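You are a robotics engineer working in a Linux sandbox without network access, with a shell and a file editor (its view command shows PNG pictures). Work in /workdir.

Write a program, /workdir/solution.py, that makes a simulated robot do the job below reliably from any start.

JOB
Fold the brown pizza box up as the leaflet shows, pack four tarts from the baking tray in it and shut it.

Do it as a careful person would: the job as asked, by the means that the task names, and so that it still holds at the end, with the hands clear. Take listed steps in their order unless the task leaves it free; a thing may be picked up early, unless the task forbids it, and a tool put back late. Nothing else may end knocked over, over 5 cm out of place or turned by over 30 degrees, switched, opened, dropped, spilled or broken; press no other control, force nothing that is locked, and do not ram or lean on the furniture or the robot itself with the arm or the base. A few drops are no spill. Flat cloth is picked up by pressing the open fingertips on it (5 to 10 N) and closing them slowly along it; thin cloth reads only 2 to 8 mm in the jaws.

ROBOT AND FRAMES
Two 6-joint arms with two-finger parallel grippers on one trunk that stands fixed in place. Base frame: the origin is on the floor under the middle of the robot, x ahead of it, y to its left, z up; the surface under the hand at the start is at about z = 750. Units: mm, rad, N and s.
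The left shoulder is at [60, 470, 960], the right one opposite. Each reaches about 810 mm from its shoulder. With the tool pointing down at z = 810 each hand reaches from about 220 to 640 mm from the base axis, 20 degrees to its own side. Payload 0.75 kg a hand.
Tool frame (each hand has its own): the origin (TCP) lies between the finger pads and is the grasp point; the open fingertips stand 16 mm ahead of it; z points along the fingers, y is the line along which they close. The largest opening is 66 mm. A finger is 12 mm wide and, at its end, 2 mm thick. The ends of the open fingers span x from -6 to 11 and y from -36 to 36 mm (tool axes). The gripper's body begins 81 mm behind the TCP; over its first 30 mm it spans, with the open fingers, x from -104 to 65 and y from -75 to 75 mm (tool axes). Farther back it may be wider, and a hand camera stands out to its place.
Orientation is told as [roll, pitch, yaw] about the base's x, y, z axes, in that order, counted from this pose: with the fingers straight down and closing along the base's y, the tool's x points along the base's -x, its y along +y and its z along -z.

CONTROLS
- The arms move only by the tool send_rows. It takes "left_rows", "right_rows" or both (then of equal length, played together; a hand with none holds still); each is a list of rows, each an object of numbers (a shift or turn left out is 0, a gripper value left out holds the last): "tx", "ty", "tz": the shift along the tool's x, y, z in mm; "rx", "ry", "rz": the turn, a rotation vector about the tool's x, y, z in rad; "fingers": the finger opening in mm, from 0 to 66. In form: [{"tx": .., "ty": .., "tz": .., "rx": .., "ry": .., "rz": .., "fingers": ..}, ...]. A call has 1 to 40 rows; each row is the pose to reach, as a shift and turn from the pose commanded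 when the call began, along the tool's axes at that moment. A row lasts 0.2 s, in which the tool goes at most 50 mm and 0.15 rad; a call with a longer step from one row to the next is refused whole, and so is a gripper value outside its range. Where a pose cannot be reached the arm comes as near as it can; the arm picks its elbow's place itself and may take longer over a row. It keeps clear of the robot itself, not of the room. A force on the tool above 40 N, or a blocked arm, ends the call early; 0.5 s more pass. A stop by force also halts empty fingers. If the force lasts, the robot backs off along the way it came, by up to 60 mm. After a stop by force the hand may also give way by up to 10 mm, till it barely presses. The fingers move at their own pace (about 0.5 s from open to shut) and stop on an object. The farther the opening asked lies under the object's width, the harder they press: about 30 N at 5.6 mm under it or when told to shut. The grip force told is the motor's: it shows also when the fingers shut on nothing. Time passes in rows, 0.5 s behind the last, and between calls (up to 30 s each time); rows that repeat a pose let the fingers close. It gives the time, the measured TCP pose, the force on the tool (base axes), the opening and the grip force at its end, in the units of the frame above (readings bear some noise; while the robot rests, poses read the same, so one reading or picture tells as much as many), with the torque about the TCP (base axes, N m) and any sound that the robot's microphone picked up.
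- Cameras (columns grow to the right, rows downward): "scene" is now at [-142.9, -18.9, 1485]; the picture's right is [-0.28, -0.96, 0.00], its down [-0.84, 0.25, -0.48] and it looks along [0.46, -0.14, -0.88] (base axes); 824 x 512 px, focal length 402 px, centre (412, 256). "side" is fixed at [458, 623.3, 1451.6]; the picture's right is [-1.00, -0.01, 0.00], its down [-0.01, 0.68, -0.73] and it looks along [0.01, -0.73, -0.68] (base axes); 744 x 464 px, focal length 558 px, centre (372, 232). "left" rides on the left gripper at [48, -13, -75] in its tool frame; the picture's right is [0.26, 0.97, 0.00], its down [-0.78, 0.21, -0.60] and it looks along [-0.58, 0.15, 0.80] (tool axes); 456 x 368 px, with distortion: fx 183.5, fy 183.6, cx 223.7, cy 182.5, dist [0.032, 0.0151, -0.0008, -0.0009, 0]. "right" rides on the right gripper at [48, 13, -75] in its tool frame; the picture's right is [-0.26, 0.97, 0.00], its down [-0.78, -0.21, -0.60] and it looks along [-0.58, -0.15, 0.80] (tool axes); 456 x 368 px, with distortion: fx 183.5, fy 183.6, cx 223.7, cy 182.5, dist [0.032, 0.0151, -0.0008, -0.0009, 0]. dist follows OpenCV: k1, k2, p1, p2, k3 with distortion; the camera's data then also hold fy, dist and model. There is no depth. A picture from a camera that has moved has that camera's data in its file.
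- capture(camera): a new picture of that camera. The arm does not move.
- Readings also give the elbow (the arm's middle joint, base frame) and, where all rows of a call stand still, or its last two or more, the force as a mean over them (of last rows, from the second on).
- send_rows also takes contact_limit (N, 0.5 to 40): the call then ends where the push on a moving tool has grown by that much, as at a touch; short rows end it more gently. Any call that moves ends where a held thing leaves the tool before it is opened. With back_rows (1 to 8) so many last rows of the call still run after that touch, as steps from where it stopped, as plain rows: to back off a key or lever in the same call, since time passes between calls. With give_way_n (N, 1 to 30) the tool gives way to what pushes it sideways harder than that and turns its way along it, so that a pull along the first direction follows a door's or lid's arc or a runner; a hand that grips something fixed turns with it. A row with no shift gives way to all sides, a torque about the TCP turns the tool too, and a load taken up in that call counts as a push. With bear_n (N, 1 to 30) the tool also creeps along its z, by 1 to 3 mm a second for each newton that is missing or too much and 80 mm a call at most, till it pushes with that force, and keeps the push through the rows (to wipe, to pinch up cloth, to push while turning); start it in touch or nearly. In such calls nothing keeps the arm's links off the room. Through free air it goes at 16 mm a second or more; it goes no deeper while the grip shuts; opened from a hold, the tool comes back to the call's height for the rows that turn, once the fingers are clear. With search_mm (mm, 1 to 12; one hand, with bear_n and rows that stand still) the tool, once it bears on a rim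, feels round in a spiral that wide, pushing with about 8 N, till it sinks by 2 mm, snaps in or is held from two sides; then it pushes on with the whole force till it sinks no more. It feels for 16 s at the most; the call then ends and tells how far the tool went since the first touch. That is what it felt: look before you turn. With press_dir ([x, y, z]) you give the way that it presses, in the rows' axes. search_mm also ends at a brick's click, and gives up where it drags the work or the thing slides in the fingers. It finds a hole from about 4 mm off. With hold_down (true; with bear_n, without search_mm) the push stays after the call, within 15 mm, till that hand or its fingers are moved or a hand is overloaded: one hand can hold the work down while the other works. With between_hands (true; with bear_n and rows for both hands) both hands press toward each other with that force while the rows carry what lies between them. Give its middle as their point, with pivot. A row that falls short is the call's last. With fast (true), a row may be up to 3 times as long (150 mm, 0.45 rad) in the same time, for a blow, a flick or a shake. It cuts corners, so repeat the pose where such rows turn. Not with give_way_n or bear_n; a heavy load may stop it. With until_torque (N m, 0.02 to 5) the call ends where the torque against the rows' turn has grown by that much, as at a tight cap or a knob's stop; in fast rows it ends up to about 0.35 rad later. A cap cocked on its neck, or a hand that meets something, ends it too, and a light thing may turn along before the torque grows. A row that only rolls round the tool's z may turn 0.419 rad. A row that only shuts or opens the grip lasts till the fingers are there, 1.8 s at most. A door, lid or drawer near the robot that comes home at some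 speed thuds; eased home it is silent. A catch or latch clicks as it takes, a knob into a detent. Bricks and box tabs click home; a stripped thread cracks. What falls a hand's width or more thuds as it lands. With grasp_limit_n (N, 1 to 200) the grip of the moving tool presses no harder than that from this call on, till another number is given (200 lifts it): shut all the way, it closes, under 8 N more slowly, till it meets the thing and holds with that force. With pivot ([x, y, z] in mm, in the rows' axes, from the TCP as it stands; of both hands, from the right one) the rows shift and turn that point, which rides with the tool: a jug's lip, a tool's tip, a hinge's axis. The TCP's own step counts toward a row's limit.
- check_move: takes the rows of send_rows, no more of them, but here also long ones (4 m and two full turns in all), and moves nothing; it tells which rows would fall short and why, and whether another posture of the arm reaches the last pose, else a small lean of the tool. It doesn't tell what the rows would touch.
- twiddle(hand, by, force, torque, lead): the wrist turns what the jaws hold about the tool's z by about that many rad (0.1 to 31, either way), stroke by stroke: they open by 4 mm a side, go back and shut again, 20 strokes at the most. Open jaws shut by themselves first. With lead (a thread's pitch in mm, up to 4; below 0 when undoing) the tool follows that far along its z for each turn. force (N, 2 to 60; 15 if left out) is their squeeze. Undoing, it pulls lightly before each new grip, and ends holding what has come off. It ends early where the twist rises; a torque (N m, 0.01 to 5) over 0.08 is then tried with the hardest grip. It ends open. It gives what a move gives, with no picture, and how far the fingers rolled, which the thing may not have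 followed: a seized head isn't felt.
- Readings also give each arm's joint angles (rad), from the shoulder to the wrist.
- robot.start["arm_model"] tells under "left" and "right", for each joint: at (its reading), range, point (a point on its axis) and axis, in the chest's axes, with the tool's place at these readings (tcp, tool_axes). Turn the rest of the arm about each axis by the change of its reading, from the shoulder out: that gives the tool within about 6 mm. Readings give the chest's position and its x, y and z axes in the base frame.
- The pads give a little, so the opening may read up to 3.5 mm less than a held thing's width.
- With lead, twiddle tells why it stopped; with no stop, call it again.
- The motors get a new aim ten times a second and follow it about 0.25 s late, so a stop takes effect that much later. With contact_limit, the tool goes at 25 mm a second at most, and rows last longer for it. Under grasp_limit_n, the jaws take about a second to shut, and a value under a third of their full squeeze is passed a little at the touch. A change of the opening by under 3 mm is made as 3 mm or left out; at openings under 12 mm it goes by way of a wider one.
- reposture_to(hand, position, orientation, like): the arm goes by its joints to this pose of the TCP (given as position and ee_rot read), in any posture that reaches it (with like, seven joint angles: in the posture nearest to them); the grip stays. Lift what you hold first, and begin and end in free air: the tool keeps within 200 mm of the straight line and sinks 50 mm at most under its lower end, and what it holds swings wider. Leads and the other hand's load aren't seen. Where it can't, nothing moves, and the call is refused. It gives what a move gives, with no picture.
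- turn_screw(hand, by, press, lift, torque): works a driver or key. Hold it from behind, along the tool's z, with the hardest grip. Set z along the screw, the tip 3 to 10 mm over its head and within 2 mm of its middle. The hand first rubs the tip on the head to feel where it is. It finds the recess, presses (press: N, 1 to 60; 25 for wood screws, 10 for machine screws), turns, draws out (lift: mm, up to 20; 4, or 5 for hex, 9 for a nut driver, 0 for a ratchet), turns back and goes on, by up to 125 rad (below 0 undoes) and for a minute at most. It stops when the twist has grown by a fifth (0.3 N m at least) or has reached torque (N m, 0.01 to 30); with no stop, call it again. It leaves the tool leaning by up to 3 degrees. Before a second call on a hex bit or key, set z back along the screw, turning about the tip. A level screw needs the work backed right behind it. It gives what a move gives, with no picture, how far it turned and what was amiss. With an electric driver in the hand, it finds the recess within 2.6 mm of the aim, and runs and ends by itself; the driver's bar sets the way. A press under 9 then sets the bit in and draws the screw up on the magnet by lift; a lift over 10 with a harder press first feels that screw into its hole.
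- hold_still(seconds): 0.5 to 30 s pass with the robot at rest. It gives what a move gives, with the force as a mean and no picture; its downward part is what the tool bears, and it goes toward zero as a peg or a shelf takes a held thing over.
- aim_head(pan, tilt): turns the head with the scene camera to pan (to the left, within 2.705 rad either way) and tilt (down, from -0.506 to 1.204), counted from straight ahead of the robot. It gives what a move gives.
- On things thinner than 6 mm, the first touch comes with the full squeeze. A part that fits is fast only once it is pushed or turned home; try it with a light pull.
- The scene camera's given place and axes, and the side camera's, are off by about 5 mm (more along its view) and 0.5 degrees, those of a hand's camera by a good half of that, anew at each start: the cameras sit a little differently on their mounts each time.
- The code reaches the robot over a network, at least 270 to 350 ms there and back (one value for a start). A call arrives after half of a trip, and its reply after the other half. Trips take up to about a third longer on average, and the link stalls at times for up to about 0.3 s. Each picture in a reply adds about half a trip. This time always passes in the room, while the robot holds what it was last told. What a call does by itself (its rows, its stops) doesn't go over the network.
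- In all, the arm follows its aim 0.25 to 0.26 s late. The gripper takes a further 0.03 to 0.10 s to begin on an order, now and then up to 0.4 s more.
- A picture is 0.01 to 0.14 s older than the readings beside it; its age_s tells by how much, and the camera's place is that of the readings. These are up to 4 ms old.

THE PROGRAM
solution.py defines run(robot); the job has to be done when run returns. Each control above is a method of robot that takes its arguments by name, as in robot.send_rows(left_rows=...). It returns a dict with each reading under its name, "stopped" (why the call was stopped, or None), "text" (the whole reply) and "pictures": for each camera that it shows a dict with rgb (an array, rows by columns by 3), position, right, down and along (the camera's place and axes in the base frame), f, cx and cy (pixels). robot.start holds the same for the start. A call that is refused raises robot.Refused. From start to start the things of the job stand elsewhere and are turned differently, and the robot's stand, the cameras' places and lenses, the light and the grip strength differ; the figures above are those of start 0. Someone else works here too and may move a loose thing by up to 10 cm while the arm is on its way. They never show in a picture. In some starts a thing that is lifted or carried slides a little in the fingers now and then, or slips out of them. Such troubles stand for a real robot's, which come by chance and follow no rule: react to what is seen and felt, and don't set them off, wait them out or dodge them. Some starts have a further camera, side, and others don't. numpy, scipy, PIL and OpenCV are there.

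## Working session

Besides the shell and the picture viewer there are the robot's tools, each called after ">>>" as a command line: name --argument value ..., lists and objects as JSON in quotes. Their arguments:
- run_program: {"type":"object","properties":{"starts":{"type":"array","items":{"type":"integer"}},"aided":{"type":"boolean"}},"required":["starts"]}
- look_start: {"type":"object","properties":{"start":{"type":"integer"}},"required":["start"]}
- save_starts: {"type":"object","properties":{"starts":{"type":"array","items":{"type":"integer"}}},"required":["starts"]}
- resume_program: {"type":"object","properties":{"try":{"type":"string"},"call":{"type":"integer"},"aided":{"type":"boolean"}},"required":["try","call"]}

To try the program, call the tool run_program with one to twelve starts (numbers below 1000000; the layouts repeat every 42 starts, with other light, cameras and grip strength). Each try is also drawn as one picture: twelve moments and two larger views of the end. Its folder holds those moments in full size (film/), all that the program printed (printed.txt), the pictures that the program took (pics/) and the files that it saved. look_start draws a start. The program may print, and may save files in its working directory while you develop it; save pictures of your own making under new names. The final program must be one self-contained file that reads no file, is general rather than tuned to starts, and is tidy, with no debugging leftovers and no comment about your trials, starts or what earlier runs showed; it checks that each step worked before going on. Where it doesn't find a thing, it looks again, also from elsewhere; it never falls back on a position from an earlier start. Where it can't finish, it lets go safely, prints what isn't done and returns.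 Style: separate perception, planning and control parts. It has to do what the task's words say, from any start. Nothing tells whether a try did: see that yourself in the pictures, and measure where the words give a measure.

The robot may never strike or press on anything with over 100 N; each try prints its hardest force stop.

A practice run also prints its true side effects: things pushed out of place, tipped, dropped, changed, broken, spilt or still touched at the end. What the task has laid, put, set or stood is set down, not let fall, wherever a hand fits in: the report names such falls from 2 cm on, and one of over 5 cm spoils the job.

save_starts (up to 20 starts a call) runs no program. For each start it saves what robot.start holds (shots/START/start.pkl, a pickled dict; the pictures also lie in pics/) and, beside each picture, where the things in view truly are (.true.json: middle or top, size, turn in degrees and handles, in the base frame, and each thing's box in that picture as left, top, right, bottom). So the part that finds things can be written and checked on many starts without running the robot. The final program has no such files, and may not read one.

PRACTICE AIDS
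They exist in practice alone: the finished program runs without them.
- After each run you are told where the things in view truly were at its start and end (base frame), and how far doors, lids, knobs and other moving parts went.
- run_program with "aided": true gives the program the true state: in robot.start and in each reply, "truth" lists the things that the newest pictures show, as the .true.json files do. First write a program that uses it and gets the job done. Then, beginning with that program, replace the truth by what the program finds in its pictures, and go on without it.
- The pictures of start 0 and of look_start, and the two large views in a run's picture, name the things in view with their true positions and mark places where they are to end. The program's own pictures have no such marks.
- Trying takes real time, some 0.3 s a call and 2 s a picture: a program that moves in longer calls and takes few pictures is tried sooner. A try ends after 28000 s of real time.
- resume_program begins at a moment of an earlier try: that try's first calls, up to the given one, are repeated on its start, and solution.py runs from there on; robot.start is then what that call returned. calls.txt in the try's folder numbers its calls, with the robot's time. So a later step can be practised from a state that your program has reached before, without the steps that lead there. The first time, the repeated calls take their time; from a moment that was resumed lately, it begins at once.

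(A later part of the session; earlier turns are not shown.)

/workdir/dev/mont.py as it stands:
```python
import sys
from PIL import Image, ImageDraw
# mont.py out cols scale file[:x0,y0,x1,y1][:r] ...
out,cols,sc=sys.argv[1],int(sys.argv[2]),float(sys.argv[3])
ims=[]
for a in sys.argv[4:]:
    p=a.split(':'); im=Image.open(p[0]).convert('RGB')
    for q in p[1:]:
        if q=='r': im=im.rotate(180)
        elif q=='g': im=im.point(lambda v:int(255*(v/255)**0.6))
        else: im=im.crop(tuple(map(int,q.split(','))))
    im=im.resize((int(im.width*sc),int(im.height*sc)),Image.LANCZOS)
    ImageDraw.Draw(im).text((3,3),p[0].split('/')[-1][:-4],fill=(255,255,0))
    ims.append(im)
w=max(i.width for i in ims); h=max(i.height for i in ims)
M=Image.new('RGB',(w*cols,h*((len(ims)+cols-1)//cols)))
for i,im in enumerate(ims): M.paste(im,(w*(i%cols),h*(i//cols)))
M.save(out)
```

```bash
cd /workdir && sed -n 360,700p src/f_job.py; ls dev; cat dev/build.py
```

```text
    bench.hover(arm, shift(z=60) @ FRONT_GRIP)
    arm.work(above(FRONT_GRIP, (40, 15, 0, 0), 40.0) + [Step(FRONT_GRIP, 0.0)] * 2, grasp_limit_n=18)
    bench.expect({'back': angle, 'lid': -4} for angle in (0, 25, 35, 45))
    arm.work(tipping(np.linspace(0, 96, 19)))
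    bench.tell('tipped'); bench.peek('back lid', 'scene')  #D
    arm.wait(4)
    arm.work(tipping(np.linspace(96, 0, 19)) + tipping([0]) + [Step(FRONT_GRIP, 40.0)] * 2
             + above(FRONT_GRIP, (25, 60), OPEN))
    bench.overview()


def hold_box(bench):
    """The left hand takes the box by its near side."""
    arm, shape = bench.left, bench.shape
    bench.hover(arm, shift(0, 40, 70) @ SIDE_GRIP @ shift(z=-40), 12)
    bench.hover(arm, SIDE_GRIP @ shift(z=-60), 0)
    arm.work(behind(SIDE_GRIP, (45, 30, 30), 36.0))
    arm.true_up()
    arm.work(behind(SIDE_GRIP, (15, 5, 0, 0)) + [Step(SIDE_GRIP, 0.0)] * 2, grasp_limit_n=200)
    bench.tell('held', arm=arm)  #D
    bench.shape = shape
    bench.overview(6)


def stand_lid(bench):
    """Takes the lid by its end and bends it up till it stands."""
    def grips(flip, way, radius=-18):
        return [tab_grip(TWISTS['flap'][0], flip, folds, radius) for folds in way]

    arm = bench.right
    flipped = bench.flip_for(lambda flip: grips(flip, between(bench.folds, LID_BENT, 12)))
    bench.hover(arm, grips(flipped, [bench.folds], 85)[0], 3)
    up = grips(flipped, between(bench.folds, LID_BENT, 16))
    down = grips(flipped, between(bench.folds | LID_BENT, LID_STANDING, 8))
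    bench.expect([{}, {'back': 40, 'lid': 20}, LID_STANDING])
    arm.work(behind(up[0], (78, 48, 18, 0, 0), OPEN) + [Step(up[0], 0.0)] * 2, grasp_limit_n=15)
    arm.work([Step(tip) for tip in up])
    bench.tell('bent'); bench.peek('back lid')  #D
    arm.wait(4)
    arm.work([Step(tip) for tip in down]
             + [Step(down[-1], OPEN)] * 2 + behind(down[-1], (28, 58, 88)))
    bench.overview(6)


def twist_tab(bench, name):
    """Takes a wing or the flap by its faces, twists it past its place, and lets go where it comes to rest."""
    def room(choice):
        out, _ = twisting(*choice, bench.folds)
        return min(arm.room([bench.box @ tip for tip in [out[0] @ shift(z=-45)] + out[::3] + out[-1:]]), 0.1)

    arm = bench.right
    how, flipped = max(((how, flip) for how in TWISTS[name] for flip in (False, True)), key=room)
    bench.hover(arm, tab_grip(how, flipped, bench.folds) @ shift(z=-45), 3)
    out, back = twisting(how, flipped, bench.folds)
    bench.expect({name: angle} for angle in (bench.angle(name), 50, rest_after(how.goal)))
    arm.work(behind(out[0], (38, 30, 30), OPEN))
    arm.true_up()
    arm.work(behind(out[0], (15, 0, 0)) + [Step(out[0], 0.0)] * 2, grasp_limit_n=22)
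    arm.work([Step(tip) for tip in out + out[-1:]])
    bench.tell('twisted'); bench.peek('back lid flap fw nw')  #D
    arm.wait(4)
    arm.work([Step(tip) for tip in back] + behind(back[-1], (0, 0), 30.0) + behind(back[-1], (12, 25))
             + behind(back[-1], (45,), OPEN))
    bench.overview(6)


# ==========================================================================
# Control: the tarts
# ==========================================================================

TART_GRIP_FORCE, UPRIGHT_REACH, RIGHT_REACH = 4.0, 565.0, 612.0


def pick(bench, arm, tart, lean):
    """Finds a tart near where it was seen and takes it up."""
    def grip():
        return tart_grip(tart, arm.bearing(tart), lean)

    for height in (85, 50, 50):
        bench.move(arm, grip() @ shift(z=-height))
        view = arm.picture()
        seen = [each for each in find_tarts(view, arm.camera()) if beside_box(bench.box, each)]
        near = min(seen, key=lambda each: np.linalg.norm(each - tart), default=None)
        if near is None or np.linalg.norm(near - tart) > 45:
            raise Failure('a tart is not where it was seen')
        last, tart = tart, fit_tart(view, arm.camera(), near)
        bench.tell_tart(arm, near, tart)  #D
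        if tart is None:
            raise Failure('a tart\'s rim is unclear')
        if height < 85 and np.linalg.norm(tart - last) < 12:
            break
    arm.follow(behind(grip(), (35, 24, 24)))
    arm.true_up()
    arm.follow(behind(grip(), (12, 3, 0, 0)))
    arm.grip([0.0] * 3, grasp_limit_n=TART_GRIP_FORCE)
    bench.tell('gripped', arm=arm)  #D
    if not 1.4 * TART_RADIUS < arm.reading('width') < 2.3 * TART_RADIUS:
        raise Failure('the fingers missed a tart')
    arm.laden = True
    arm.follow(above(grip(), (5, 15, TABLE + TART_CARRIED - tart[2])))


def put(arm, way):
    """Carries the tart through these tip frames, sets it down at the last and leaves it."""
    steps = [step for a, b in zip([arm.tip(arm.aim)] + way, way[:-1]) for step in straight(a, b)]
    arm.follow(steps + straight(way[-2], shift(z=8) @ way[-1], pace=10) + above(way[-1], (8, 8)))
    if arm.reading('width') < 1.4 * TART_RADIUS:
        raise Failure('a tart slipped from the fingers')
    arm.true_up()
    arm.follow(above(way[-1], (4, 1, 0, 0)))
    arm.laden, width = False, min(arm.reading('width') + 12, OPEN)
    arm.follow(behind(way[-1], (0, 0, 0), width) + behind(way[-1], (8, 20, 45, 80)))


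def hand_over(bench, tart):
    """The left hand brings a tart to where the right one reaches it."""
    left, right = bench.left, bench.right

    def reaches(arm, middle, lean):
        grip = tart_grip(middle, arm.bearing(middle), lean)
        return arm.room([grip, grip @ shift(z=-85), shift(z=35) @ grip]) > 0.1

    places = [place for place in handover_places(bench.box, bench.edge, bench.tray_places, bench.tarts)
              if right.distance(place) < RIGHT_REACH - 15]
    choices = ((lean, place) for lean in (25, 35, 12) if reaches(left, tart, lean)
               for place in places[:12] if reaches(left, place, lean))
    lean, place = next(choices, (None, None))
    if place is None:
        raise Failure('a tart is out of reach')
    pick(bench, left, tart, lean)
    end = tart_grip(place, left.bearing(place), lean)
    put(left, [shift(z=TABLE + TART_CARRIED - place[2]) @ end, end])
    bench.park(left)
    return place


def pack(bench, tart):
    """The right hand sets a tart in the box and checks that it is there."""
    arm = bench.right
    x, y = free_place(bench.packed)
    yaw = 45 if x < 0 or y > 0 else 135
    pick(bench, arm, tart, max(arm.distance(tart) - UPRIGHT_REACH, 0) / 3.5)
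    way = [tart_grip(middle, yaw) for middle in ((x, 150, TART_CARRIED), (x, 135, TART_OVER_WALL),
                                                 (x, min(y, 45), TART_OVER_WALL), (x, y, TART_IN_BOX))]
    put(arm, [arm.box @ tip for tip in way])
    count_packed(bench)


def count_packed(bench):
    """Looks into the box, which also refreshes its place."""
    arm = bench.right
    bench.hover(arm, PACKING_VIEW)
    view = arm.picture()
    tarts = [tart for tart in find_tarts(view, arm.camera()) if in_box(arm.box, tart)]
    bench.packed = [apply(inv(arm.box), tart) for tart in tarts]
    bench.tell_packed()  #D


# ==========================================================================
# Control: shutting
# ==========================================================================

def shut_lid(bench):
    """The right hand levers the lid down while the left one stops the box and then guides the flap in."""
    left, right = bench.left, bench.right
    shape = bench.shape
    bench.hover(left, horn(150, 90).tip, 10, 0.0)
    left.work([horn(125, 60), horn(110, 38), horn(104, 32), horn(104, 32)])
    left.true_up()
    left.work([horn(y, 32) for y in (99, 95, 93, 93)])
    bench.shape = shape
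    bench.overview(6)
    flipped = bench.flip_for(lambda flip: [step.tip for step in lowering(flip, bench.folds)])
    steps = lowering(flipped, bench.folds)
    bench.move(right, right.box @ shift(0, -55, 60) @ steps[0].tip)
    right.work([Step(shift(0, -5 - 0.8 * rise, rise) @ steps[0].tip) for rise in (40, 20, 0, 0)])
    right.true_up()
    sprung = [{'back': 46, 'lid': 40}, {'back': 60, 'lid': 55}, {'back': 80, 'lid': 70}]
    bench.expect(sprung)
    right.work(steps)
    bench.tell('lowered'); bench.peek('back lid flap fw nw', 'left')  #D
    left.work([horn(102, 32), horn(120, 38), horn(145, 60), horn(150, 90), horn(150, 90)])
    bench.expect([HALF_SHUT])
    bench.look(left, 5)
    bench.expect(sprung + [SHUT])
    height = apply(panel_frames(bench.folds)['flap'], (0, -350, 0))[2] - 6
    left.work([horn(y, height) for y in (135, 120, 112, 112)])
    left.true_up()
    left.work(guiding(height))
    bench.tell('guided', arm=left); bench.peek('back lid flap fw nw', 'left')  #D
    right.work(lid_press(flipped, 76, 4) + lid_press(flipped, 80, 6) + lid_press(flipped, 82, 9) * 2)
    bench.tell('tucked'); bench.peek('back lid flap fw nw', 'left')  #D
    left.work([horn(y, z) for y, z in ((78, 57), (84, 59), (95, 62), (120, 75), (150, 90))])
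    right.work(lid_press(flipped, 86, 5) + lid_press(flipped, 90, 6) + lid_press(flipped, 90, 9) * 2)
    bench.tell('home')  #D
    end = on_lid(flipped, 90, 90, 18, 0)
    right.work([Step(shift(0, y, z) @ end) for y, z in ((0, 3), (-3, 10), (-12, 30), (-30, 70), (-40, 120))])
    right.wait(5)
    bench.look(left, 5)


# ==========================================================================
# The job
# ==========================================================================

def repeat(action, done, trouble, times=3):
    for _ in range(times):
        if done():
            return
        action()
    if not done():
        raise Failure(trouble)


def find_things(bench):
    for arm in (bench.left, bench.right):
        bench.park(arm)
    bench.scan()
    bench.survey(bench.right)


def fold_sides(bench):
    crease(bench, 'near side', lambda: first_station(bench.box, bench.edge))
    bring(bench, folding_station(bench.edge, bench.tarts), 25)
    crease(bench, 'far side', lambda: folding_station(bench.edge, bench.tarts))


def fold_ears(bench):
    def twist(name):
        bring(bench, folding_station(bench.edge, bench.tarts), 50)
        twist_ear(bench, name)

    for ear in EARS:
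        repeat(lambda: twist(ear), lambda: bench.angle(ear) > 72, f'the {ear} does not stay in')


def crease_front(bench):
    for name in ('inner wall', 'front wall'):
        crease(bench, name, lambda: folding_station(bench.edge, bench.tarts))


def roll_front(bench):
    bench.find_loose_tarts()
    bench.station = shared_station(bench.edge, bench.tarts)
    bring(bench, bench.station, 15)
    bench.survey(bench.left)
    turn_over(bench)
    lock_wall(bench)
    bench.park(bench.left)
    bench.overview()


def raise_back(bench):
    def tip():
        bring(bench, bench.station, 25)
        tip_back(bench)

    repeat(tip, lambda: bench.angle('back') > 22, 'the back wall does not stay up')


def fold_lid(bench):
    bring(bench, bench.station, 25)
    hold_box(bench)
    repeat(lambda: stand_lid(bench), lambda: bench.angle('back', 'lid') > 68, 'the lid does not stand')
    for name, least in LEAST_REST.items():
        repeat(lambda: twist_tab(bench, name), lambda: bench.angle(name) > least, f'the {name} does not stay in', 4)
    bench.let_go(bench.left)
    bench.park(bench.left)


def pack_tarts(bench):
    right = bench.right
    count_packed(bench)
    for _ in range(8):
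        if len(bench.packed) >= 4:
            return
        bench.find_loose_tarts()
        bench.tray_places = bench.tray_places or bench.tarts
        tart = min(bench.tarts, key=right.distance)
        if right.distance(tart) > RIGHT_REACH:
            tart = hand_over(bench, tart)
        pack(bench, tart)
    raise Failure('the tarts do not stay in the box')


def shut_box(bench):
    def shut():
        bring(bench, bench.station, 25)
        shut_lid(bench)

    repeat(shut, lambda: bench.angle('back', 'lid') > 174, 'the lid does not stay shut')
    for arm in (bench.left, bench.right):
        bench.park(arm)


STAGES = [('finding the box', find_things), ('folding the sides', fold_sides), ('folding the ears', fold_ears),
          ('creasing the front wall', crease_front), ('rolling the front wall over', roll_front),
          ('raising the back wall', raise_back), ('folding the lid', fold_lid),
          ('packing the tarts', pack_tarts), ('shutting the box', shut_box)]
TRIES = 4


def carry_out(bench, stage):
    """Does one stage; after a trouble it lets go, looks afresh and goes on.  Returns the last trouble, if any."""
    trouble = None
    for _ in range(TRIES):
        try:
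            if trouble:
                bench.clear_hands()
                bench.scan()
                bench.overview(20)
            return stage(bench)
        except (Failure, bench.robot.Refused) as error:
            trouble = error
            bench.tell_trouble(error)  #D
    return trouble


def run(robot):
    bench = Bench(robot)
    for number, (_, stage) in enumerate(STAGES):
        trouble = carry_out(bench, stage)
        if trouble:
            carry_out(bench, Bench.clear_hands)
            print(f'Stopped because {trouble}. Not done: ' + ', '.join(name for name, _ in STAGES[number:]) + '.')
            return
    print('The box is folded, packed with four tarts and shut.')
armmodel.py
build.py
dry.py
dry_old.py
e1.py
e2.py
e3.py
e4.py
e5.py
e6.py
e7.py
e8.py
e9.py
ed.py
harness.py
harness_old.py
kin.py
lib.py
mk.sh
model0.py
mont.py
mv.py
o.sh
off.py
pk.py
summ.py
t.py
t1.py
t10.py
t11.py
t12.py
t13.py
t14.py
t15.py
t16.py
t17.py
t2.py
t20.py
t21.py
t22.py
t3.py
t4.py
t5.py
t6.py
t7.py
t8.py
t9.py
util.py
vis.py
x1.py
x2.py
x2_lid_ok.py
x3.py
"""build.py: the final program.  build.py dev [extra.py] [RUN_startN:stage ...] [NAME=VALUE ...]: with the harness."""
import sys, glob, base64, pickle, py_compile, time, re
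text = ''.join(open(p).read() for p in sorted(glob.glob('/workdir/src/*.py')))
if len(sys.argv) > 1:
    states, extra = [], ''
    for a in sys.argv[2:]:
        if a.endswith('.py'): extra += open(a).read()
        elif '=' in a: extra += a + '\n'
        else:
            run, name = a.split(':'); d = glob.glob(f'/workdir/runs/{run}')[0]; blob = open(f'{d}/state_{name}.pkl', 'rb').read()
            states.append(base64.b64encode(blob)); print('resume', d.split('/')[-1], 'call', pickle.loads(blob)['n'])
    text += f'\nSTATES = {states!r}\n' + open('/workdir/dev/harness.py').read() + extra
else:
    text = ''.join(l for l in text.splitlines(True) if not l.rstrip().endswith('#D'))
open('/workdir/solution.py', 'w').write(text)
py_compile.compile('/workdir/solution.py', doraise=True); print(time.strftime('%H:%M'))
```

```bash
cd /workdir && cat src/c_see.py; cat dev/harness.py; cat dev/o.sh dev/pk.py
```

```text
# ==========================================================================
# Perception
# ==========================================================================

class View:
    """One picture with its camera."""

    def __init__(self, picture):
        self.frame = pose(square_up([picture[k] for k in ('right', 'down', 'along')]), picture['position'])
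        self.focal = np.array([picture['f'], picture.get('fy', picture['f'])])
        self.centre = np.array([picture['cx'], picture['cy']]) - 0.5
        self.distortion = np.array(picture.get('dist', np.zeros(5)), float)
        self.image = cv2.GaussianBlur(np.asarray(picture['rgb'], np.float32), (0, 0), 0.6)
        self.size = np.array(self.image.shape[1::-1])
        self.blinds = []

    def project(self, points):
        depth = np.maximum(points[..., 2], 1e-3)
        x, y = points[..., 0] / depth, points[..., 1] / depth
        k1, k2, p1, p2, k3 = self.distortion
        r2 = np.minimum(x * x + y * y, 9)
        k = 1 + r2 * (k1 + r2 * (k2 + r2 * k3))
        bent = [x * k + 2 * p1 * x * y + p2 * (r2 + 2 * x * x), y * k + p1 * (r2 + 2 * y * y) + 2 * p2 * x * y]
        return np.clip(np.stack(bent, -1) * self.focal + self.centre, -9999, 9999)

    def mask_fingers(self, mount, width):
        """Notes, for each finger, the planes through the camera that bound what it hides."""
        back = inv(mount)
        self.blinds = []
        for sign in (1, -1):
            within = apply(back, (2, sign * (width / 2 + 5), 0))
            planes = [np.cross(apply(back, start), back[:3, :3] @ way)
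                      for start, way, _, _ in finger_lines(sign, width)]
            self.blinds.append(unit(np.array([plane * np.sign(plane @ within) for plane in planes])))

    def shows(self, points, margin=3):
        pixels = self.project(points)
        shown = (points[..., 2] > 20) & ((pixels > margin) & (pixels < self.size - 1 - margin)).all(-1)
        for planes in self.blinds:
            shown &= (unit(points) @ planes.T).min(-1) < -margin / self.focal[0]
        return shown

    def sample(self, pixels, image=None):
        pixels = pixels.astype(np.float32)
        return cv2.remap(self.image if image is None else image, pixels[..., 0], pixels[..., 1], cv2.INTER_LINEAR)

    def normals(self, points, along, outward):
        """Pixels of edge points, the edges' outward normals there, and their pixels per mm."""
        pixels = self.project(points)
        run = self.project(points + along) - pixels
        normal = unit(run[:, ::-1] * (1, -1))
        normal *= np.sign(np.sum(normal * (self.project(points + outward) - pixels), 1))[:, None]
        return pixels, normal, np.linalg.norm(run, axis=1)


def warmth(colour):
    return (colour[..., 0] - colour[..., 2]) / (colour[..., 0] + colour[..., 2] + 30)


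def brightness(colour):
    return colour.sum(-1)


def card_to_ground(inner, outer):
    """How clearly brown card gives way to a paler, colder ground."""
    likely = ((brightness(outer) > 0.62 * brightness(inner)) & (brightness(inner) > 40)
              & (inner[..., 2] > 0.3 * inner[..., 0]))
    return likely * (warmth(inner) - warmth(outer)) / 0.07


def dark_to_light(inner, outer):
    return (brightness(outer) - brightness(inner)) / (brightness(outer) + brightness(inner) + 30) / 0.25


def find_edges(view, pixels, normals, reach, contrast):
    """Offsets along the normals of the clearest steps in colour, and whether each is clear enough."""
    steps = np.arange(-reach - 3, reach + 3.01, 0.5)
    profile = view.sample(pixels[:, None] + normals[:, None] * steps[None, :, None])
    smooth = cv2.blur(profile, (3, 1))
    inner, outer, steps = smooth[:, 1:-11], smooth[:, 11:-1], steps[6:-6]
    score = contrast(inner, outer) * (1 - 0.4 * (steps / reach) ** 2)
    rows, best = np.arange(len(pixels)), score.argmax(1)
    inner, outer = inner[rows, best], outer[rows, best]
    window = profile[rows[:, None], best[:, None] + np.arange(1, 12)]
    mix = np.einsum('nkc,nc->nk', window - outer[:, None], inner - outer)
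    mix /= np.sum((inner - outer) ** 2, 1)[:, None] + 1e-6
    return steps[best] - 2.75 + 0.5 * np.clip(mix, 0, 1).sum(1), score[rows, best] > 1


def robust_step(jacobian, offsets, found, scale, prior, at):
    """A step that moves edges onto their offsets, the pictures' information, and what is left over."""
    step = np.zeros(len(at))
    for _ in range(6):
        weights = found / (1 + ((offsets - jacobian @ step) / scale) ** 2) ** 2 / (3 * scale ** 2)
        information = jacobian.T @ (jacobian * weights[:, None])
        step = np.linalg.solve(information + prior, jacobian.T @ (weights * offsets) - prior @ at)
    return step, information, offsets - jacobian @ step


def finger_lines(sign, width):
    """The outline of a fingertip in the tool frame: each line's start, way, outward side and clear stretch."""
    return (((8.8, sign * (width / 2 + 1), 16), (0.163, sign * 0.567, -1), (1, 0, 0), range(2, 23, 2)),
            ((-1.3, sign * width / 2, 16), (1, 0, 0), (0, -sign, 0), range(2, 9)),
            ((-1.3, sign * width / 2, 16), (-0.35, sign * 0.095, -1), (-1, 0, 0), range(2, 23, 2)))


def find_mount(view, stated):
    """Where a hand camera sits on its tool, from the open fingertips in its picture; None if unclear."""
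    rows = [(np.add(start, np.multiply(way, s)), way, outward)
            for sign in (1, -1) for start, way, outward, stretch in finger_lines(sign, OPEN) for s in stretch]
    points, along, outward = np.array(rows, float).transpose(1, 0, 2)
    back, offset = inv(stated), np.zeros(3)
    for reach in (14, 8, 4, 3):
        pixels, normals, _ = view.normals(apply(back, points - offset), along @ stated[:3, :3],
                                          outward @ stated[:3, :3])
        offsets, found = find_edges(view, pixels, normals, reach, dark_to_light)
        jacobian = slopes(lambda x: np.sum(view.project(apply(back, points - x)) * normals, 1), offset)
        step, _, left = robust_step(jacobian, offsets, found, max(0.6, reach / 3), np.eye(3) / 25, offset)
        offset += step
    good = (found & (np.abs(left) < 0.8)).reshape(2, -1).mean(1)
    return shift(*offset) @ stated if good.min() > 0.7 else None


def tint(view):
    """Each pixel's warmth over that of the white table, and its brightness as a share of the table's."""
    blue = view.image[..., 2]
    table = np.median(view.image[blue >= np.percentile(blue, 88)], axis=0)
    return warmth(view.image) - warmth(table), brightness(view.image) / brightness(table)


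def card_map(view):
    """1 where the picture shows card, -1 where it shows the table, 0 where it shows something else."""
    warm, light = tint(view)
    card = np.clip((warm - 0.1) / 0.04, -1, 1)
    return (card * np.where(card > 0, (warm < 0.33) & (light > 0.15), light > 0.5)).astype(np.float32)


def box_probes(eye, folds):
    """Points on the card (sign 1) and on the table round it (sign -1), as seen from an eye in the box frame."""
    frames = panel_frames(folds)
    grid = np.mgrid[-170:171:17, -385:230:17].reshape(2, -1).T.astype(float)
    ring = np.array([(cos(a), sin(a), 0) for a in range(0, 360, 45)])
    on_card = np.vstack([apply(frames[name], np.insert(grid[inside(panel.outline, grid)], 2, CARD, 1))
                         for name, panel in PANELS.items()])
    ground = np.insert(grid, 2, 0, 1)

    def covered(points, radius):
        return np.array([np.isfinite(ray_hits(frames, eye, points + radius * r).min(0)) for r in ring])

    on_card = on_card[covered(on_card, 4).all(0) & ~covered(on_card, 40).all(0)]
    ground = ground[~covered(ground, 4).any(0) & covered(ground, 32).any(0)]
    return np.vstack([on_card, ground]), np.r_[np.ones(len(on_card)), -np.ones(len(ground))]


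def search_box(view, camera, guess, folds, reach, reach_turn):
    """The box's frame on the table that best explains where the picture shows card, and how well (up to 1)."""
    card, back = card_map(view), inv(camera)
    best = None
    for gap, gap_turn in ((14, 7), (4, 2)):
        points, signs = box_probes(apply(inv(guess), camera[:3, 3]), folds)
        line = np.arange(-(reach // gap), reach // gap + 1) * gap
        moves = np.array([(x, y, 0) for x in line for y in line], float)
        best = (-np.inf,)
        for angle in np.arange(-(reach_turn // gap_turn), reach_turn // gap_turn + 1) * gap_turn:
            turned = guess @ turn(z=angle)
            seen = apply(back @ turned, points) + (moves @ back[:3, :3].T)[:, None]
            shown = view.shows(seen)
            votes = (view.sample(view.project(seen), card) * shown) @ signs
            scores = votes / (shown.sum(1) + 40) - np.linalg.norm(moves, axis=1) * 2e-4 - abs(angle) * 4e-4
            if scores.max() > best[0]:
                best = scores.max(), shift(*moves[scores.argmax()]) @ turned
        guess, reach, reach_turn = best[1], 16, 8
    return guess, best[0]


Outline = namedtuple('Outline', 'panels points pixels normals')


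def box_outline(view, seen_at, folds):
    """The card's edges that should stand out against the table; seen_at is the box in the camera's frame."""
    frames = panel_frames(folds)
    panels = EDGES[:, 0].astype(int)
    maps = np.array(list(frames.values()))[panels]
    flat = np.c_[EDGES[:, 1:3], np.full(len(panels), CARD / 2)]
    points = np.einsum('nij,nj->ni', maps[:, :3, :3], flat) + maps[:, :3, 3]
    along, face = np.einsum('nij,nj->ni', maps[:, :3, :2], EDGES[:, 3:5]), maps[:, :3, 2]
    eye = inv(seen_at)[:3, 3]
    distance = np.linalg.norm(points - eye, axis=1)
    outward = unit(np.cross(along, points - eye))
    outward *= np.sign(np.sum(outward * np.cross(along, face), 1))[:, None]
    hits = ray_hits(frames, eye, points)
    hits[panels, np.arange(len(panels))] = np.inf
    good = hits.min(0) > 1 - 2.5 / distance
    skin = np.sign(np.sum(outward * face, 1)) * CARD / 2
    flat[:, 2] += skin
    points += face * skin[:, None]
    pixel = distance / view.focal[0]
    for gap in (1.5, 3.5):
        good &= np.isinf(ray_hits(frames, eye, points + outward * (gap * pixel)[:, None]).min(0))
    points = apply(seen_at, points)
    pixels, normals, scale = view.normals(points, along @ seen_at[:3, :3].T, outward @ seen_at[:3, :3].T)
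    good &= view.shows(points, 4) & (scale * pixel > 0.25)
    return Outline(panels[good], flat[good], pixels[good], normals[good])


Fit = namedtuple('Fit', 'seen_at shape information matched missed surprise')


class Shape:
    """The angles of the creases that have been bent, and their covariance."""

    def __init__(self, folds=(), doubt=np.zeros((0, 0))):
        self.folds, self.doubt = dict(folds), doubt

    def guessing(self, guess, spread=10.0):
        folds = {**self.folds, **guess}
        doubt = np.pad(self.doubt, (0, len(folds) - len(self.folds))) + 0.5 * np.eye(len(folds))
        for number, name in enumerate(folds):
            if name in guess:
                doubt[number] = doubt[:, number] = 0
                doubt[number, number] = spread ** 2
        return Shape(folds, doubt)


def fit_box(view, seen_at, pivot, doubt, shape, reaches=(22, 14, 9, 5, 3, 3)):
    """Adjusts the box's place in the camera's frame (as a twist about the pivot, with covariance
    doubt) and its shape, till the outline lies on the picture's edges."""
    prior = np.linalg.inv(block_diag(doubt, shape.doubt))
    change = np.zeros(len(prior))

    def state(x):
        bent = {name: angle + by for (name, angle), by in zip(shape.folds.items(), x[6:])}
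        return pivot @ twist(x) @ inv(pivot) @ seen_at, bent

    def across(x):
        place, bent = state(x)
        maps = (place @ np.array(list(panel_frames(bent).values())))[outline.panels]
        points = np.einsum('nij,nj->ni', maps[:, :3, :3], outline.points) + maps[:, :3, 3]
        return np.sum(view.project(points) * outline.normals, 1)

    for reach in reaches:
        outline = box_outline(view, *state(change))
        if len(outline.panels) < 12:
            return None
        offsets, found = find_edges(view, outline.pixels, outline.normals, reach, card_to_ground)
        step, information, left = robust_step(slopes(across, change), offsets, found,
                                              max(0.8, reach / 4), prior, change)
        change = change + step
    matched = found & (np.abs(left) < 1.5)
    lit = brightness(view.sample(outline.pixels[:, None] + outline.normals[:, None] * [[[-3], [3]]]))
    hidden = lit[:, 1] < 0.65 * np.median(lit[:, 0])
    total = np.linalg.inv(information + prior)
    place, bent = state(change)
    return Fit(place, Shape(bent, total[6:, 6:]), np.linalg.inv(total[:6, :6]) - prior[:6, :6],
               int(matched.sum()), int((~matched & ~hidden).sum()), change[:6] @ prior[:6, :6] @ change[:6])


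class Calibration:
    """A Kalman filter over an arm's joint offsets (6), its tool offset (6) and the box's place (x, y, z, yaw)."""
    STRAY = np.diag(np.square([0.8, 0.8, 0.8, 0.25, 0.25, 0.25]))

    def __init__(self, chain, mount):
        self.chain, self.mount = chain, mount
        self.state = np.r_[np.zeros(14), TABLE, 0]
        self.doubt = np.diag(np.square([0.5, 1, 1.5, 2.5, 2.5, 3, 10, 10, 6, 2, 2, 2, 0, 0, 1.5, 0]))
        home = chain.frame(chain.zero)
        self.correct(lambda x: (self.tool(chain.zero, x) - home)[:3, 3], np.eye(3) * 5.0 ** 2)

    def tool(self, joints, state=None):
        state = self.state if state is None else state
        return self.chain.frame(joints + np.radians(state[:6])) @ twist(state[6:12])

    def joints(self, tool, near):
        """The joint readings at which the tool truly is at this frame, and what they miss it by."""
        offsets = np.radians(self.state[:6])
        joints, miss = self.chain.solve(tool @ inv(twist(self.state[6:12])), near + offsets)
        return joints - offsets, miss

    def box(self, state=None):
        state = self.state if state is None else state
        return shift(*state[12:15]) @ turn(z=state[15])

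    def expect_box(self, frame, spread, spread_turn):
        loose = [12, 13, 15]
        self.state[loose] = frame[0, 3], frame[1, 3], heading(frame)
        self.doubt[loose] = self.doubt[:, loose] = 0
        self.doubt[loose, loose] = np.square([spread, spread, spread_turn])

    def box_from_tool(self, joints, state=None):
        return inv(self.tool(joints, state)) @ self.box(state)

    def predict(self, joints):
        """The box in the camera's frame, and the covariance of that as a twist about the tool."""
        now = self.box_from_tool(joints)
        jacobian = slopes(lambda x: untwist(self.box_from_tool(joints, x) @ inv(now)), self.state)
        return inv(self.mount) @ now, jacobian @ self.doubt @ jacobian.T + self.STRAY

    def update(self, joints, fit):
        seen = self.mount @ fit.seen_at
        noise = np.linalg.inv(fit.information + 1e-5 * np.eye(6)) + self.STRAY
        self.correct(lambda x: untwist(self.box_from_tool(joints, x) @ inv(seen)), noise)

    def correct(self, error, noise):
        state = self.state
        for _ in range(3):
            jacobian = slopes(error, state)
            gain = self.doubt @ jacobian.T @ np.linalg.inv(jacobian @ self.doubt @ jacobian.T + noise)
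            state = self.state - gain @ (error(state) + jacobian @ (self.state - state))
        self.state = state
        self.doubt = self.doubt - gain @ jacobian @ self.doubt
        self.doubt = (self.doubt + self.doubt.T) / 2


TART_RADIUS, TART_HEIGHT, TART_TOP = 25.5, 20.0, TABLE + 24


def yellowness(colour):
    lesser = np.minimum(colour[..., 0], colour[..., 1])
    return (lesser - colour[..., 2]) / (lesser + colour[..., 2] + 20)


def level_map(view, camera, image, corner, size, height, gap):
    """An image resampled on a level grid of the base frame: the grid, its values and where the picture shows it."""
    grid = np.dstack([*np.mgrid[:size[0]:gap, :size[1]:gap], np.zeros(np.ceil(np.divide(size, gap)).astype(int))])
    grid += (*corner, height)
    points = apply(inv(camera), grid)
    return grid, view.sample(view.project(points), image), view.shows(points)


def find_tarts(view, camera):
    """The middles of the tarts' tops, clearest first: discs that are yellower than what is round them."""
    grid, yellow, shown = level_map(view, camera, yellowness(view.image), (210, -480), (490, 860), TART_TOP, 2)
    radius = np.hypot(*np.mgrid[-17:18, -17:18]) * 2

    def mean(kernel):
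        kernel = (kernel / kernel.sum()).astype(np.float32)
        share = cv2.filter2D(shown.astype(np.float32), -1, kernel, borderType=cv2.BORDER_CONSTANT)
        return cv2.filter2D(yellow * shown, -1, kernel, borderType=cv2.BORDER_CONSTANT) / (share + 0.01), share

    (disc, share), (ring, _) = mean(radius < TART_RADIUS - 2), mean((radius > TART_RADIUS + 1) & (radius < 34))
    score, tarts = (disc - ring) * (share > 0.7), []
    while score.max() > 0.145:
        best = np.unravel_index(score.argmax(), score.shape)
        tarts.append(grid[best])
        SC.append(round(float(score[best]), 2))  #D
        score[np.linalg.norm(grid - grid[best], axis=-1) < 1.6 * TART_RADIUS] = 0
    return tarts


def pastry_to_ground(inner, outer):
    return (warmth(inner) - warmth(outer)) / 0.12


def fit_tart(view, camera, middle):
    """The middle of a tart's top, from its rim in a near picture; None if the rim is unclear."""
    outward = np.array([(cos(a), sin(a), 0) for a in range(0, 360, 6)])
    back, offset = inv(camera), np.zeros(3)
    along = np.cross((0, 0, 1), outward) @ camera[:3, :3]

    def rim(x):
        return apply(back, middle + (x[0], x[1], 0) + outward * (TART_RADIUS + x[2]))

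    for reach in (8, 5, 3):
        pixels, normals, _ = view.normals(rim(offset), along, outward @ camera[:3, :3])
        offsets, found = find_edges(view, pixels, normals, reach, pastry_to_ground)
        found &= view.shows(rim(offset), 5)
        jacobian = slopes(lambda x: np.sum(view.project(rim(x)) * normals, 1), offset)
        step, _, left = robust_step(jacobian, offsets, found, max(1.5, reach / 3), np.diag([0.02, 0.02, 0.5]), offset)
        offset += step
    return middle + (offset[0], offset[1], 0) if (found & (np.abs(left) < 2.5)).mean() > 0.4 else None


def table_edge(view):
    """The least x at which the scene picture shows the table before the robot."""
    warm, light = tint(view)
    grid, light, shown = level_map(view, view.frame, light * (warm < 0.1), (180, -760), (300, 1060), TABLE, 2)
    profile = np.percentile(light * shown, 70, axis=1)
    return grid[np.argmax(profile > 0.75 * np.median(profile[-50:])), 0, 0]
import pickle, base64, time, builtins, traceback
_out = open('out.txt', 'w') if not globals().get('DRY') else None
def print(*a):
    builtins.print(*a, file=_out, flush=True)
NAMES = {'right side': 'near side', 'left side': 'far side', 'right front ear': 'near front ear', 'left front ear': 'far front ear',
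         'right back ear': 'near back ear', 'left back ear': 'far back ear', 'front wall': 'front', 'wall top': 'top', 'inner wall': 'inner',
         'back wall': 'back', 'lid': 'lid', 'lid flap': 'flap', 'right lid wing': 'near wing', 'left lid wing': 'far wing'}
def f1(v): return '[' + ' '.join('%.1f' % x for x in np.ravel(v)) + ']'
def f0(v): return '[' + ' '.join('%.0f' % x for x in np.ravel(v)) + ']'
def short(n): return ''.join(w[0] for w in n.split()) if ' ' in n else n
SC, LOOKS, SEEN = [], [], set()
class Spy:
    def __init__(s, robot, n):
        s.robot, s.n, s.start, s.truth, s.Refused, s.last = robot, n, robot.start, robot.start.get('truth', []), robot.Refused, robot.start; s.time = robot.start.get('time', 0)
    def __getattr__(s, name):
        f = getattr(s.robot, name)
        def call(**k):
            r = f(**k); s.n += 1
            if r.get('truth') and r.get('pictures'): s.truth = r['truth']
            s.last = r; s.time = r.get('time', s.time)
            for line in r['text'].split('\n'):
                if ('heard' in line or 'short' in line) and name != 'capture': print('   TEXT', s.n, line[:200])
            return r
        return call
    def true_folds(s):
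        return {NAMES.get(t['name'][16:], t['name']): t['now'] for t in s.truth if 'now' in t}
    def true_box(s):
        b = [t for t in s.truth if t['name'] == 'brown pizza box']
        return shift(b[0]['centre'][0], b[0]['centre'][1], 750) @ turn(z=b[0]['yaw'] - 180) if b else None
    def true_tarts(s): return [np.array(t['centre']) for t in s.truth if t['name'] == 'tart']
def xyh(b): return f0([*b[:2, 3], heading(b)]) if b is not None else ''
class Dev(Bench):
    def look(s, arm, spread=8.0):
        before = dict(box=s.box, shape=dict(s.shape.__dict__), cal=pickle.dumps(arm.calibration.__dict__ | {'chain': None}), guesses=s.guesses, spread=spread, joints=arm.joints(), arm=arm.name, width=arm.reading('width'))
        folds = dict(s.folds)
        try:
            fit = Bench.look(s, arm, spread)
        finally:
            LOOKS.append(dict(before, n=s.robot.n, pic=s.robot.last['pictures'].get(arm.name), truth=s.robot.true_folds(), tbox=s.robot.true_box(), after=(s.box, dict(s.folds)), mount=arm.calibration.mount))
        tf = s.robot.true_folds()
        names = [n for n in PANELS if abs(s.folds.get(n, 0) - tf.get(n, s.folds.get(n, 0))) > 7 or abs(s.folds.get(n, 0) - folds.get(n, 0)) > 3]
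        print(s.robot.n, 'look%s %d/%d s%.0f' % (arm.name[0].upper(), fit.matched, fit.missed, fit.surprise), xyh(s.box), 'z%.0f' % (s.box[2, 3] - 750), 'T' + xyh(s.robot.true_box()),
              ' '.join('%s=%.0f(%s)' % (short(n), s.folds.get(n, 0), '%.0f' % tf[n] if n in tf else '?') for n in names))
        return fit
    def peek(s, tag='', cam='right'):
        if not PEEK: return
        s.robot.capture(camera=cam)
        print(s.robot.n, 'peek', xyh(s.robot.true_box()), ' '.join('%s=%.0f' % (short(n), v) for n, v in sorted(s.robot.true_folds().items()) if abs(v - s.folds.get(n, 0)) > 7 or short(n) in tag.split()))
    def tell(s, tag, box=None, arm=None):
        if box is not None: return print(s.robot.n, tag, xyh(box), 'T' + xyh(s.robot.true_box()))
        arm = arm or s.right; frame = s.box if arm.box is None else arm.box
        T = inv(frame) @ arm.tip(); A = inv(frame) @ arm.tip(arm.aim)
        print(s.robot.n, tag, 'tip', f0(T[:3, 3]), 'err', f0((T - A)[:3, 3]), 'F', f0(frame[:3, :3].T @ arm.reading('force')), 'w%.0f g%.0f' % (arm.reading('width'), arm.reading('grasp_force')))
    def tips(s, p, tag):
        R = s.right; C = R.box @ p.crease; T = inv(C) @ R.tip(); w = R.reading('width')
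        a, b = apply(T, [(0, -p.sign * w / 2, 0), (0, p.sign * w / 2, 0)])
        print(s.robot.n, tag, 'in', f0(a[1:]), '/%.0f' % p.inset, 'out', f0(b[1:]), 'w%.0f g%.0f' % (w, R.reading('grasp_force')), 'F', f0(C[:3, :3].T @ R.reading('force')))
    def tell_tart(s, arm, near, tart):
        T = s.robot.true_tarts()
        print(s.robot.n, 'tart', arm.name, f0(near[:2]), None if tart is None else f1(tart[:2]), 'T' + f0(min(T, key=lambda t: np.linalg.norm(t - near))) if T else '', SC[-6:]); SC.clear()
    def tell_packed(s):
        b = s.robot.true_box()
        print(s.robot.n, 'packed', *[f0(t[:2]) for t in s.packed], SC[-6:], 'T', *[f0(apply(inv(b), t)) for t in s.robot.true_tarts() if b is not None]); SC.clear()
    def tell_trouble(s, e):
        print(s.robot.n, 'TROUBLE', str(e)[:150], ' < '.join('%s:%d' % (f.name, f.lineno) for f in traceback.extract_tb(e.__traceback__)[::-1] if f.name not in ('carry_out', 'repeat', '<lambda>', 'send', 'follow', 'work')))
        s.peek('', 'scene'); s.troubles = getattr(s, 'troubles', 0) + 1
        if s.troubles >= MAX_TROUBLES: raise KeyboardInterrupt
    def save(s, name):
        arms = {a.name: {k: v for k, v in a.__dict__.items() if k not in ('robot', 'chain', 'calibration', 'reply', 'other')} | {'reply': {k: v for k, v in a.reply.items() if k not in ('pictures', 'truth', 'arm_model', 'text')}, 'chain': a.chain.__dict__,
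                'calibration': {k: v for k, v in a.calibration.__dict__.items() if k != 'chain'}} for a in (s.right, s.left)}
        pickle.dump(dict(n=s.robot.n, time=s.robot.time, eyes={k: p['position'] for k, p in s.robot.last.get('pictures', {}).items()}, arms=arms, job={k: v for k, v in s.__dict__.items() if k not in ('robot', 'right', 'left', 'shape', 'troubles')}, shape=s.shape.__dict__), open(f'state_{name}.pkl', 'wb'))
PEEK, MAX_TROUBLES, LAST = True, 4, 99
def exp(bench):
    for number in range(getattr(bench, 'stage', 0), min(len(STAGES), LAST + 1)):
        bench.stage = number; bench.save(number); name, stage = STAGES[number]
        print('== stage', number, name, 'call', bench.robot.n, 't%.0f' % bench.robot.time)
        if carry_out(bench, stage):
            builtins.print('FAILED', name); print('FAILED', name); return
    bench.stage = number + 1; bench.save(number + 1); print('== DONE call', bench.robot.n, 't%.0f' % bench.robot.time); bench.peek('back lid flap', 'scene')
def run(robot):
    if STATES:
        sts = [pickle.loads(base64.b64decode(b)) for b in STATES]
        st = min(sts, key=lambda st: match_state(st, robot.start))
        spy = Spy(robot, st['n']); job = Dev.__new__(Dev); job.__dict__.update(st['job']); job.robot = spy; job.shape = Shape(**st['shape'])
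        for name, d in st['arms'].items():
            a = Arm.__new__(Arm); a.__dict__.update(d); a.robot = spy
            a.chain = Chain.__new__(Chain); a.chain.__dict__.update(d['chain'])
            a.calibration = Calibration.__new__(Calibration); a.calibration.__dict__.update(d['calibration'], chain=a.chain)
            setattr(job, name, a)
        job.right.other, job.left.other = job.left, job.right
    else:
        job = Dev(Spy(robot, 0))
    t = time.time()
    try:
        exp(job)
    except KeyboardInterrupt:
        print('GAVE UP')
    except Failure as e:
        print('FAILURE', e, ' < '.join('%s:%d' % (f.name, f.lineno) for f in traceback.extract_tb(e.__traceback__)[::-1]))
    except Exception as e:
        print(traceback.format_exc()); builtins.print('CRASH', e)
    finally:
        job.save('end'); pickle.dump(dict(looks=LOOKS), open('log.pkl', 'wb')); print('real %.0f s' % (time.time() - t))
def match_state(st, start):
    if 'time' in start: return abs(st['time'] - start['time'])
    return min(np.linalg.norm(np.subtract(p['position'], st['eyes'].get(k, (9999, 0, 0)))) for k, p in start['pictures'].items())
#!/bin/bash
# o.sh run [from-pattern [lines]]: a run's log, shortened
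sed -n "/${2:-.}/,\$p" /workdir/runs/$1*/out.txt | sed -e 's/ tilt \[[^]]*\]//' -e 's/ true \[\([^]]*\)\]/ T[\1]/' -e 's/\.0\b//g' | head -${3:-400}
"""pk.py RUN n1 n2 ...: montage of the pictures taken at those calls."""
import sys, glob, os, re, subprocess
d = glob.glob(f'/workdir/runs/{sys.argv[1]}*')[0]
calls = [l.split() for l in open(d + '/calls.txt') if l[:1].isdigit()]
caps = [int(c[0]) for c in calls if c[-1] == 'capture']
pics = sorted(p for p in glob.glob(d + '/pics/*.png') if not os.path.basename(p).startswith('000'))
m = dict(zip(caps[::-1], pics[::-1]))
files = [m[int(a)] + ':g' for a in sys.argv[2:]]
subprocess.run(['python3', '/workdir/dev/mont.py', '/workdir/v/m.png', '3' if len(files) != 4 else '2', '0.7'] + files)
```

```bash
cd /workdir && python3 dev/build.py dev && python3 dev/dry.py 0 | tail -5
```

```text
00:07
0 sim time 901
```

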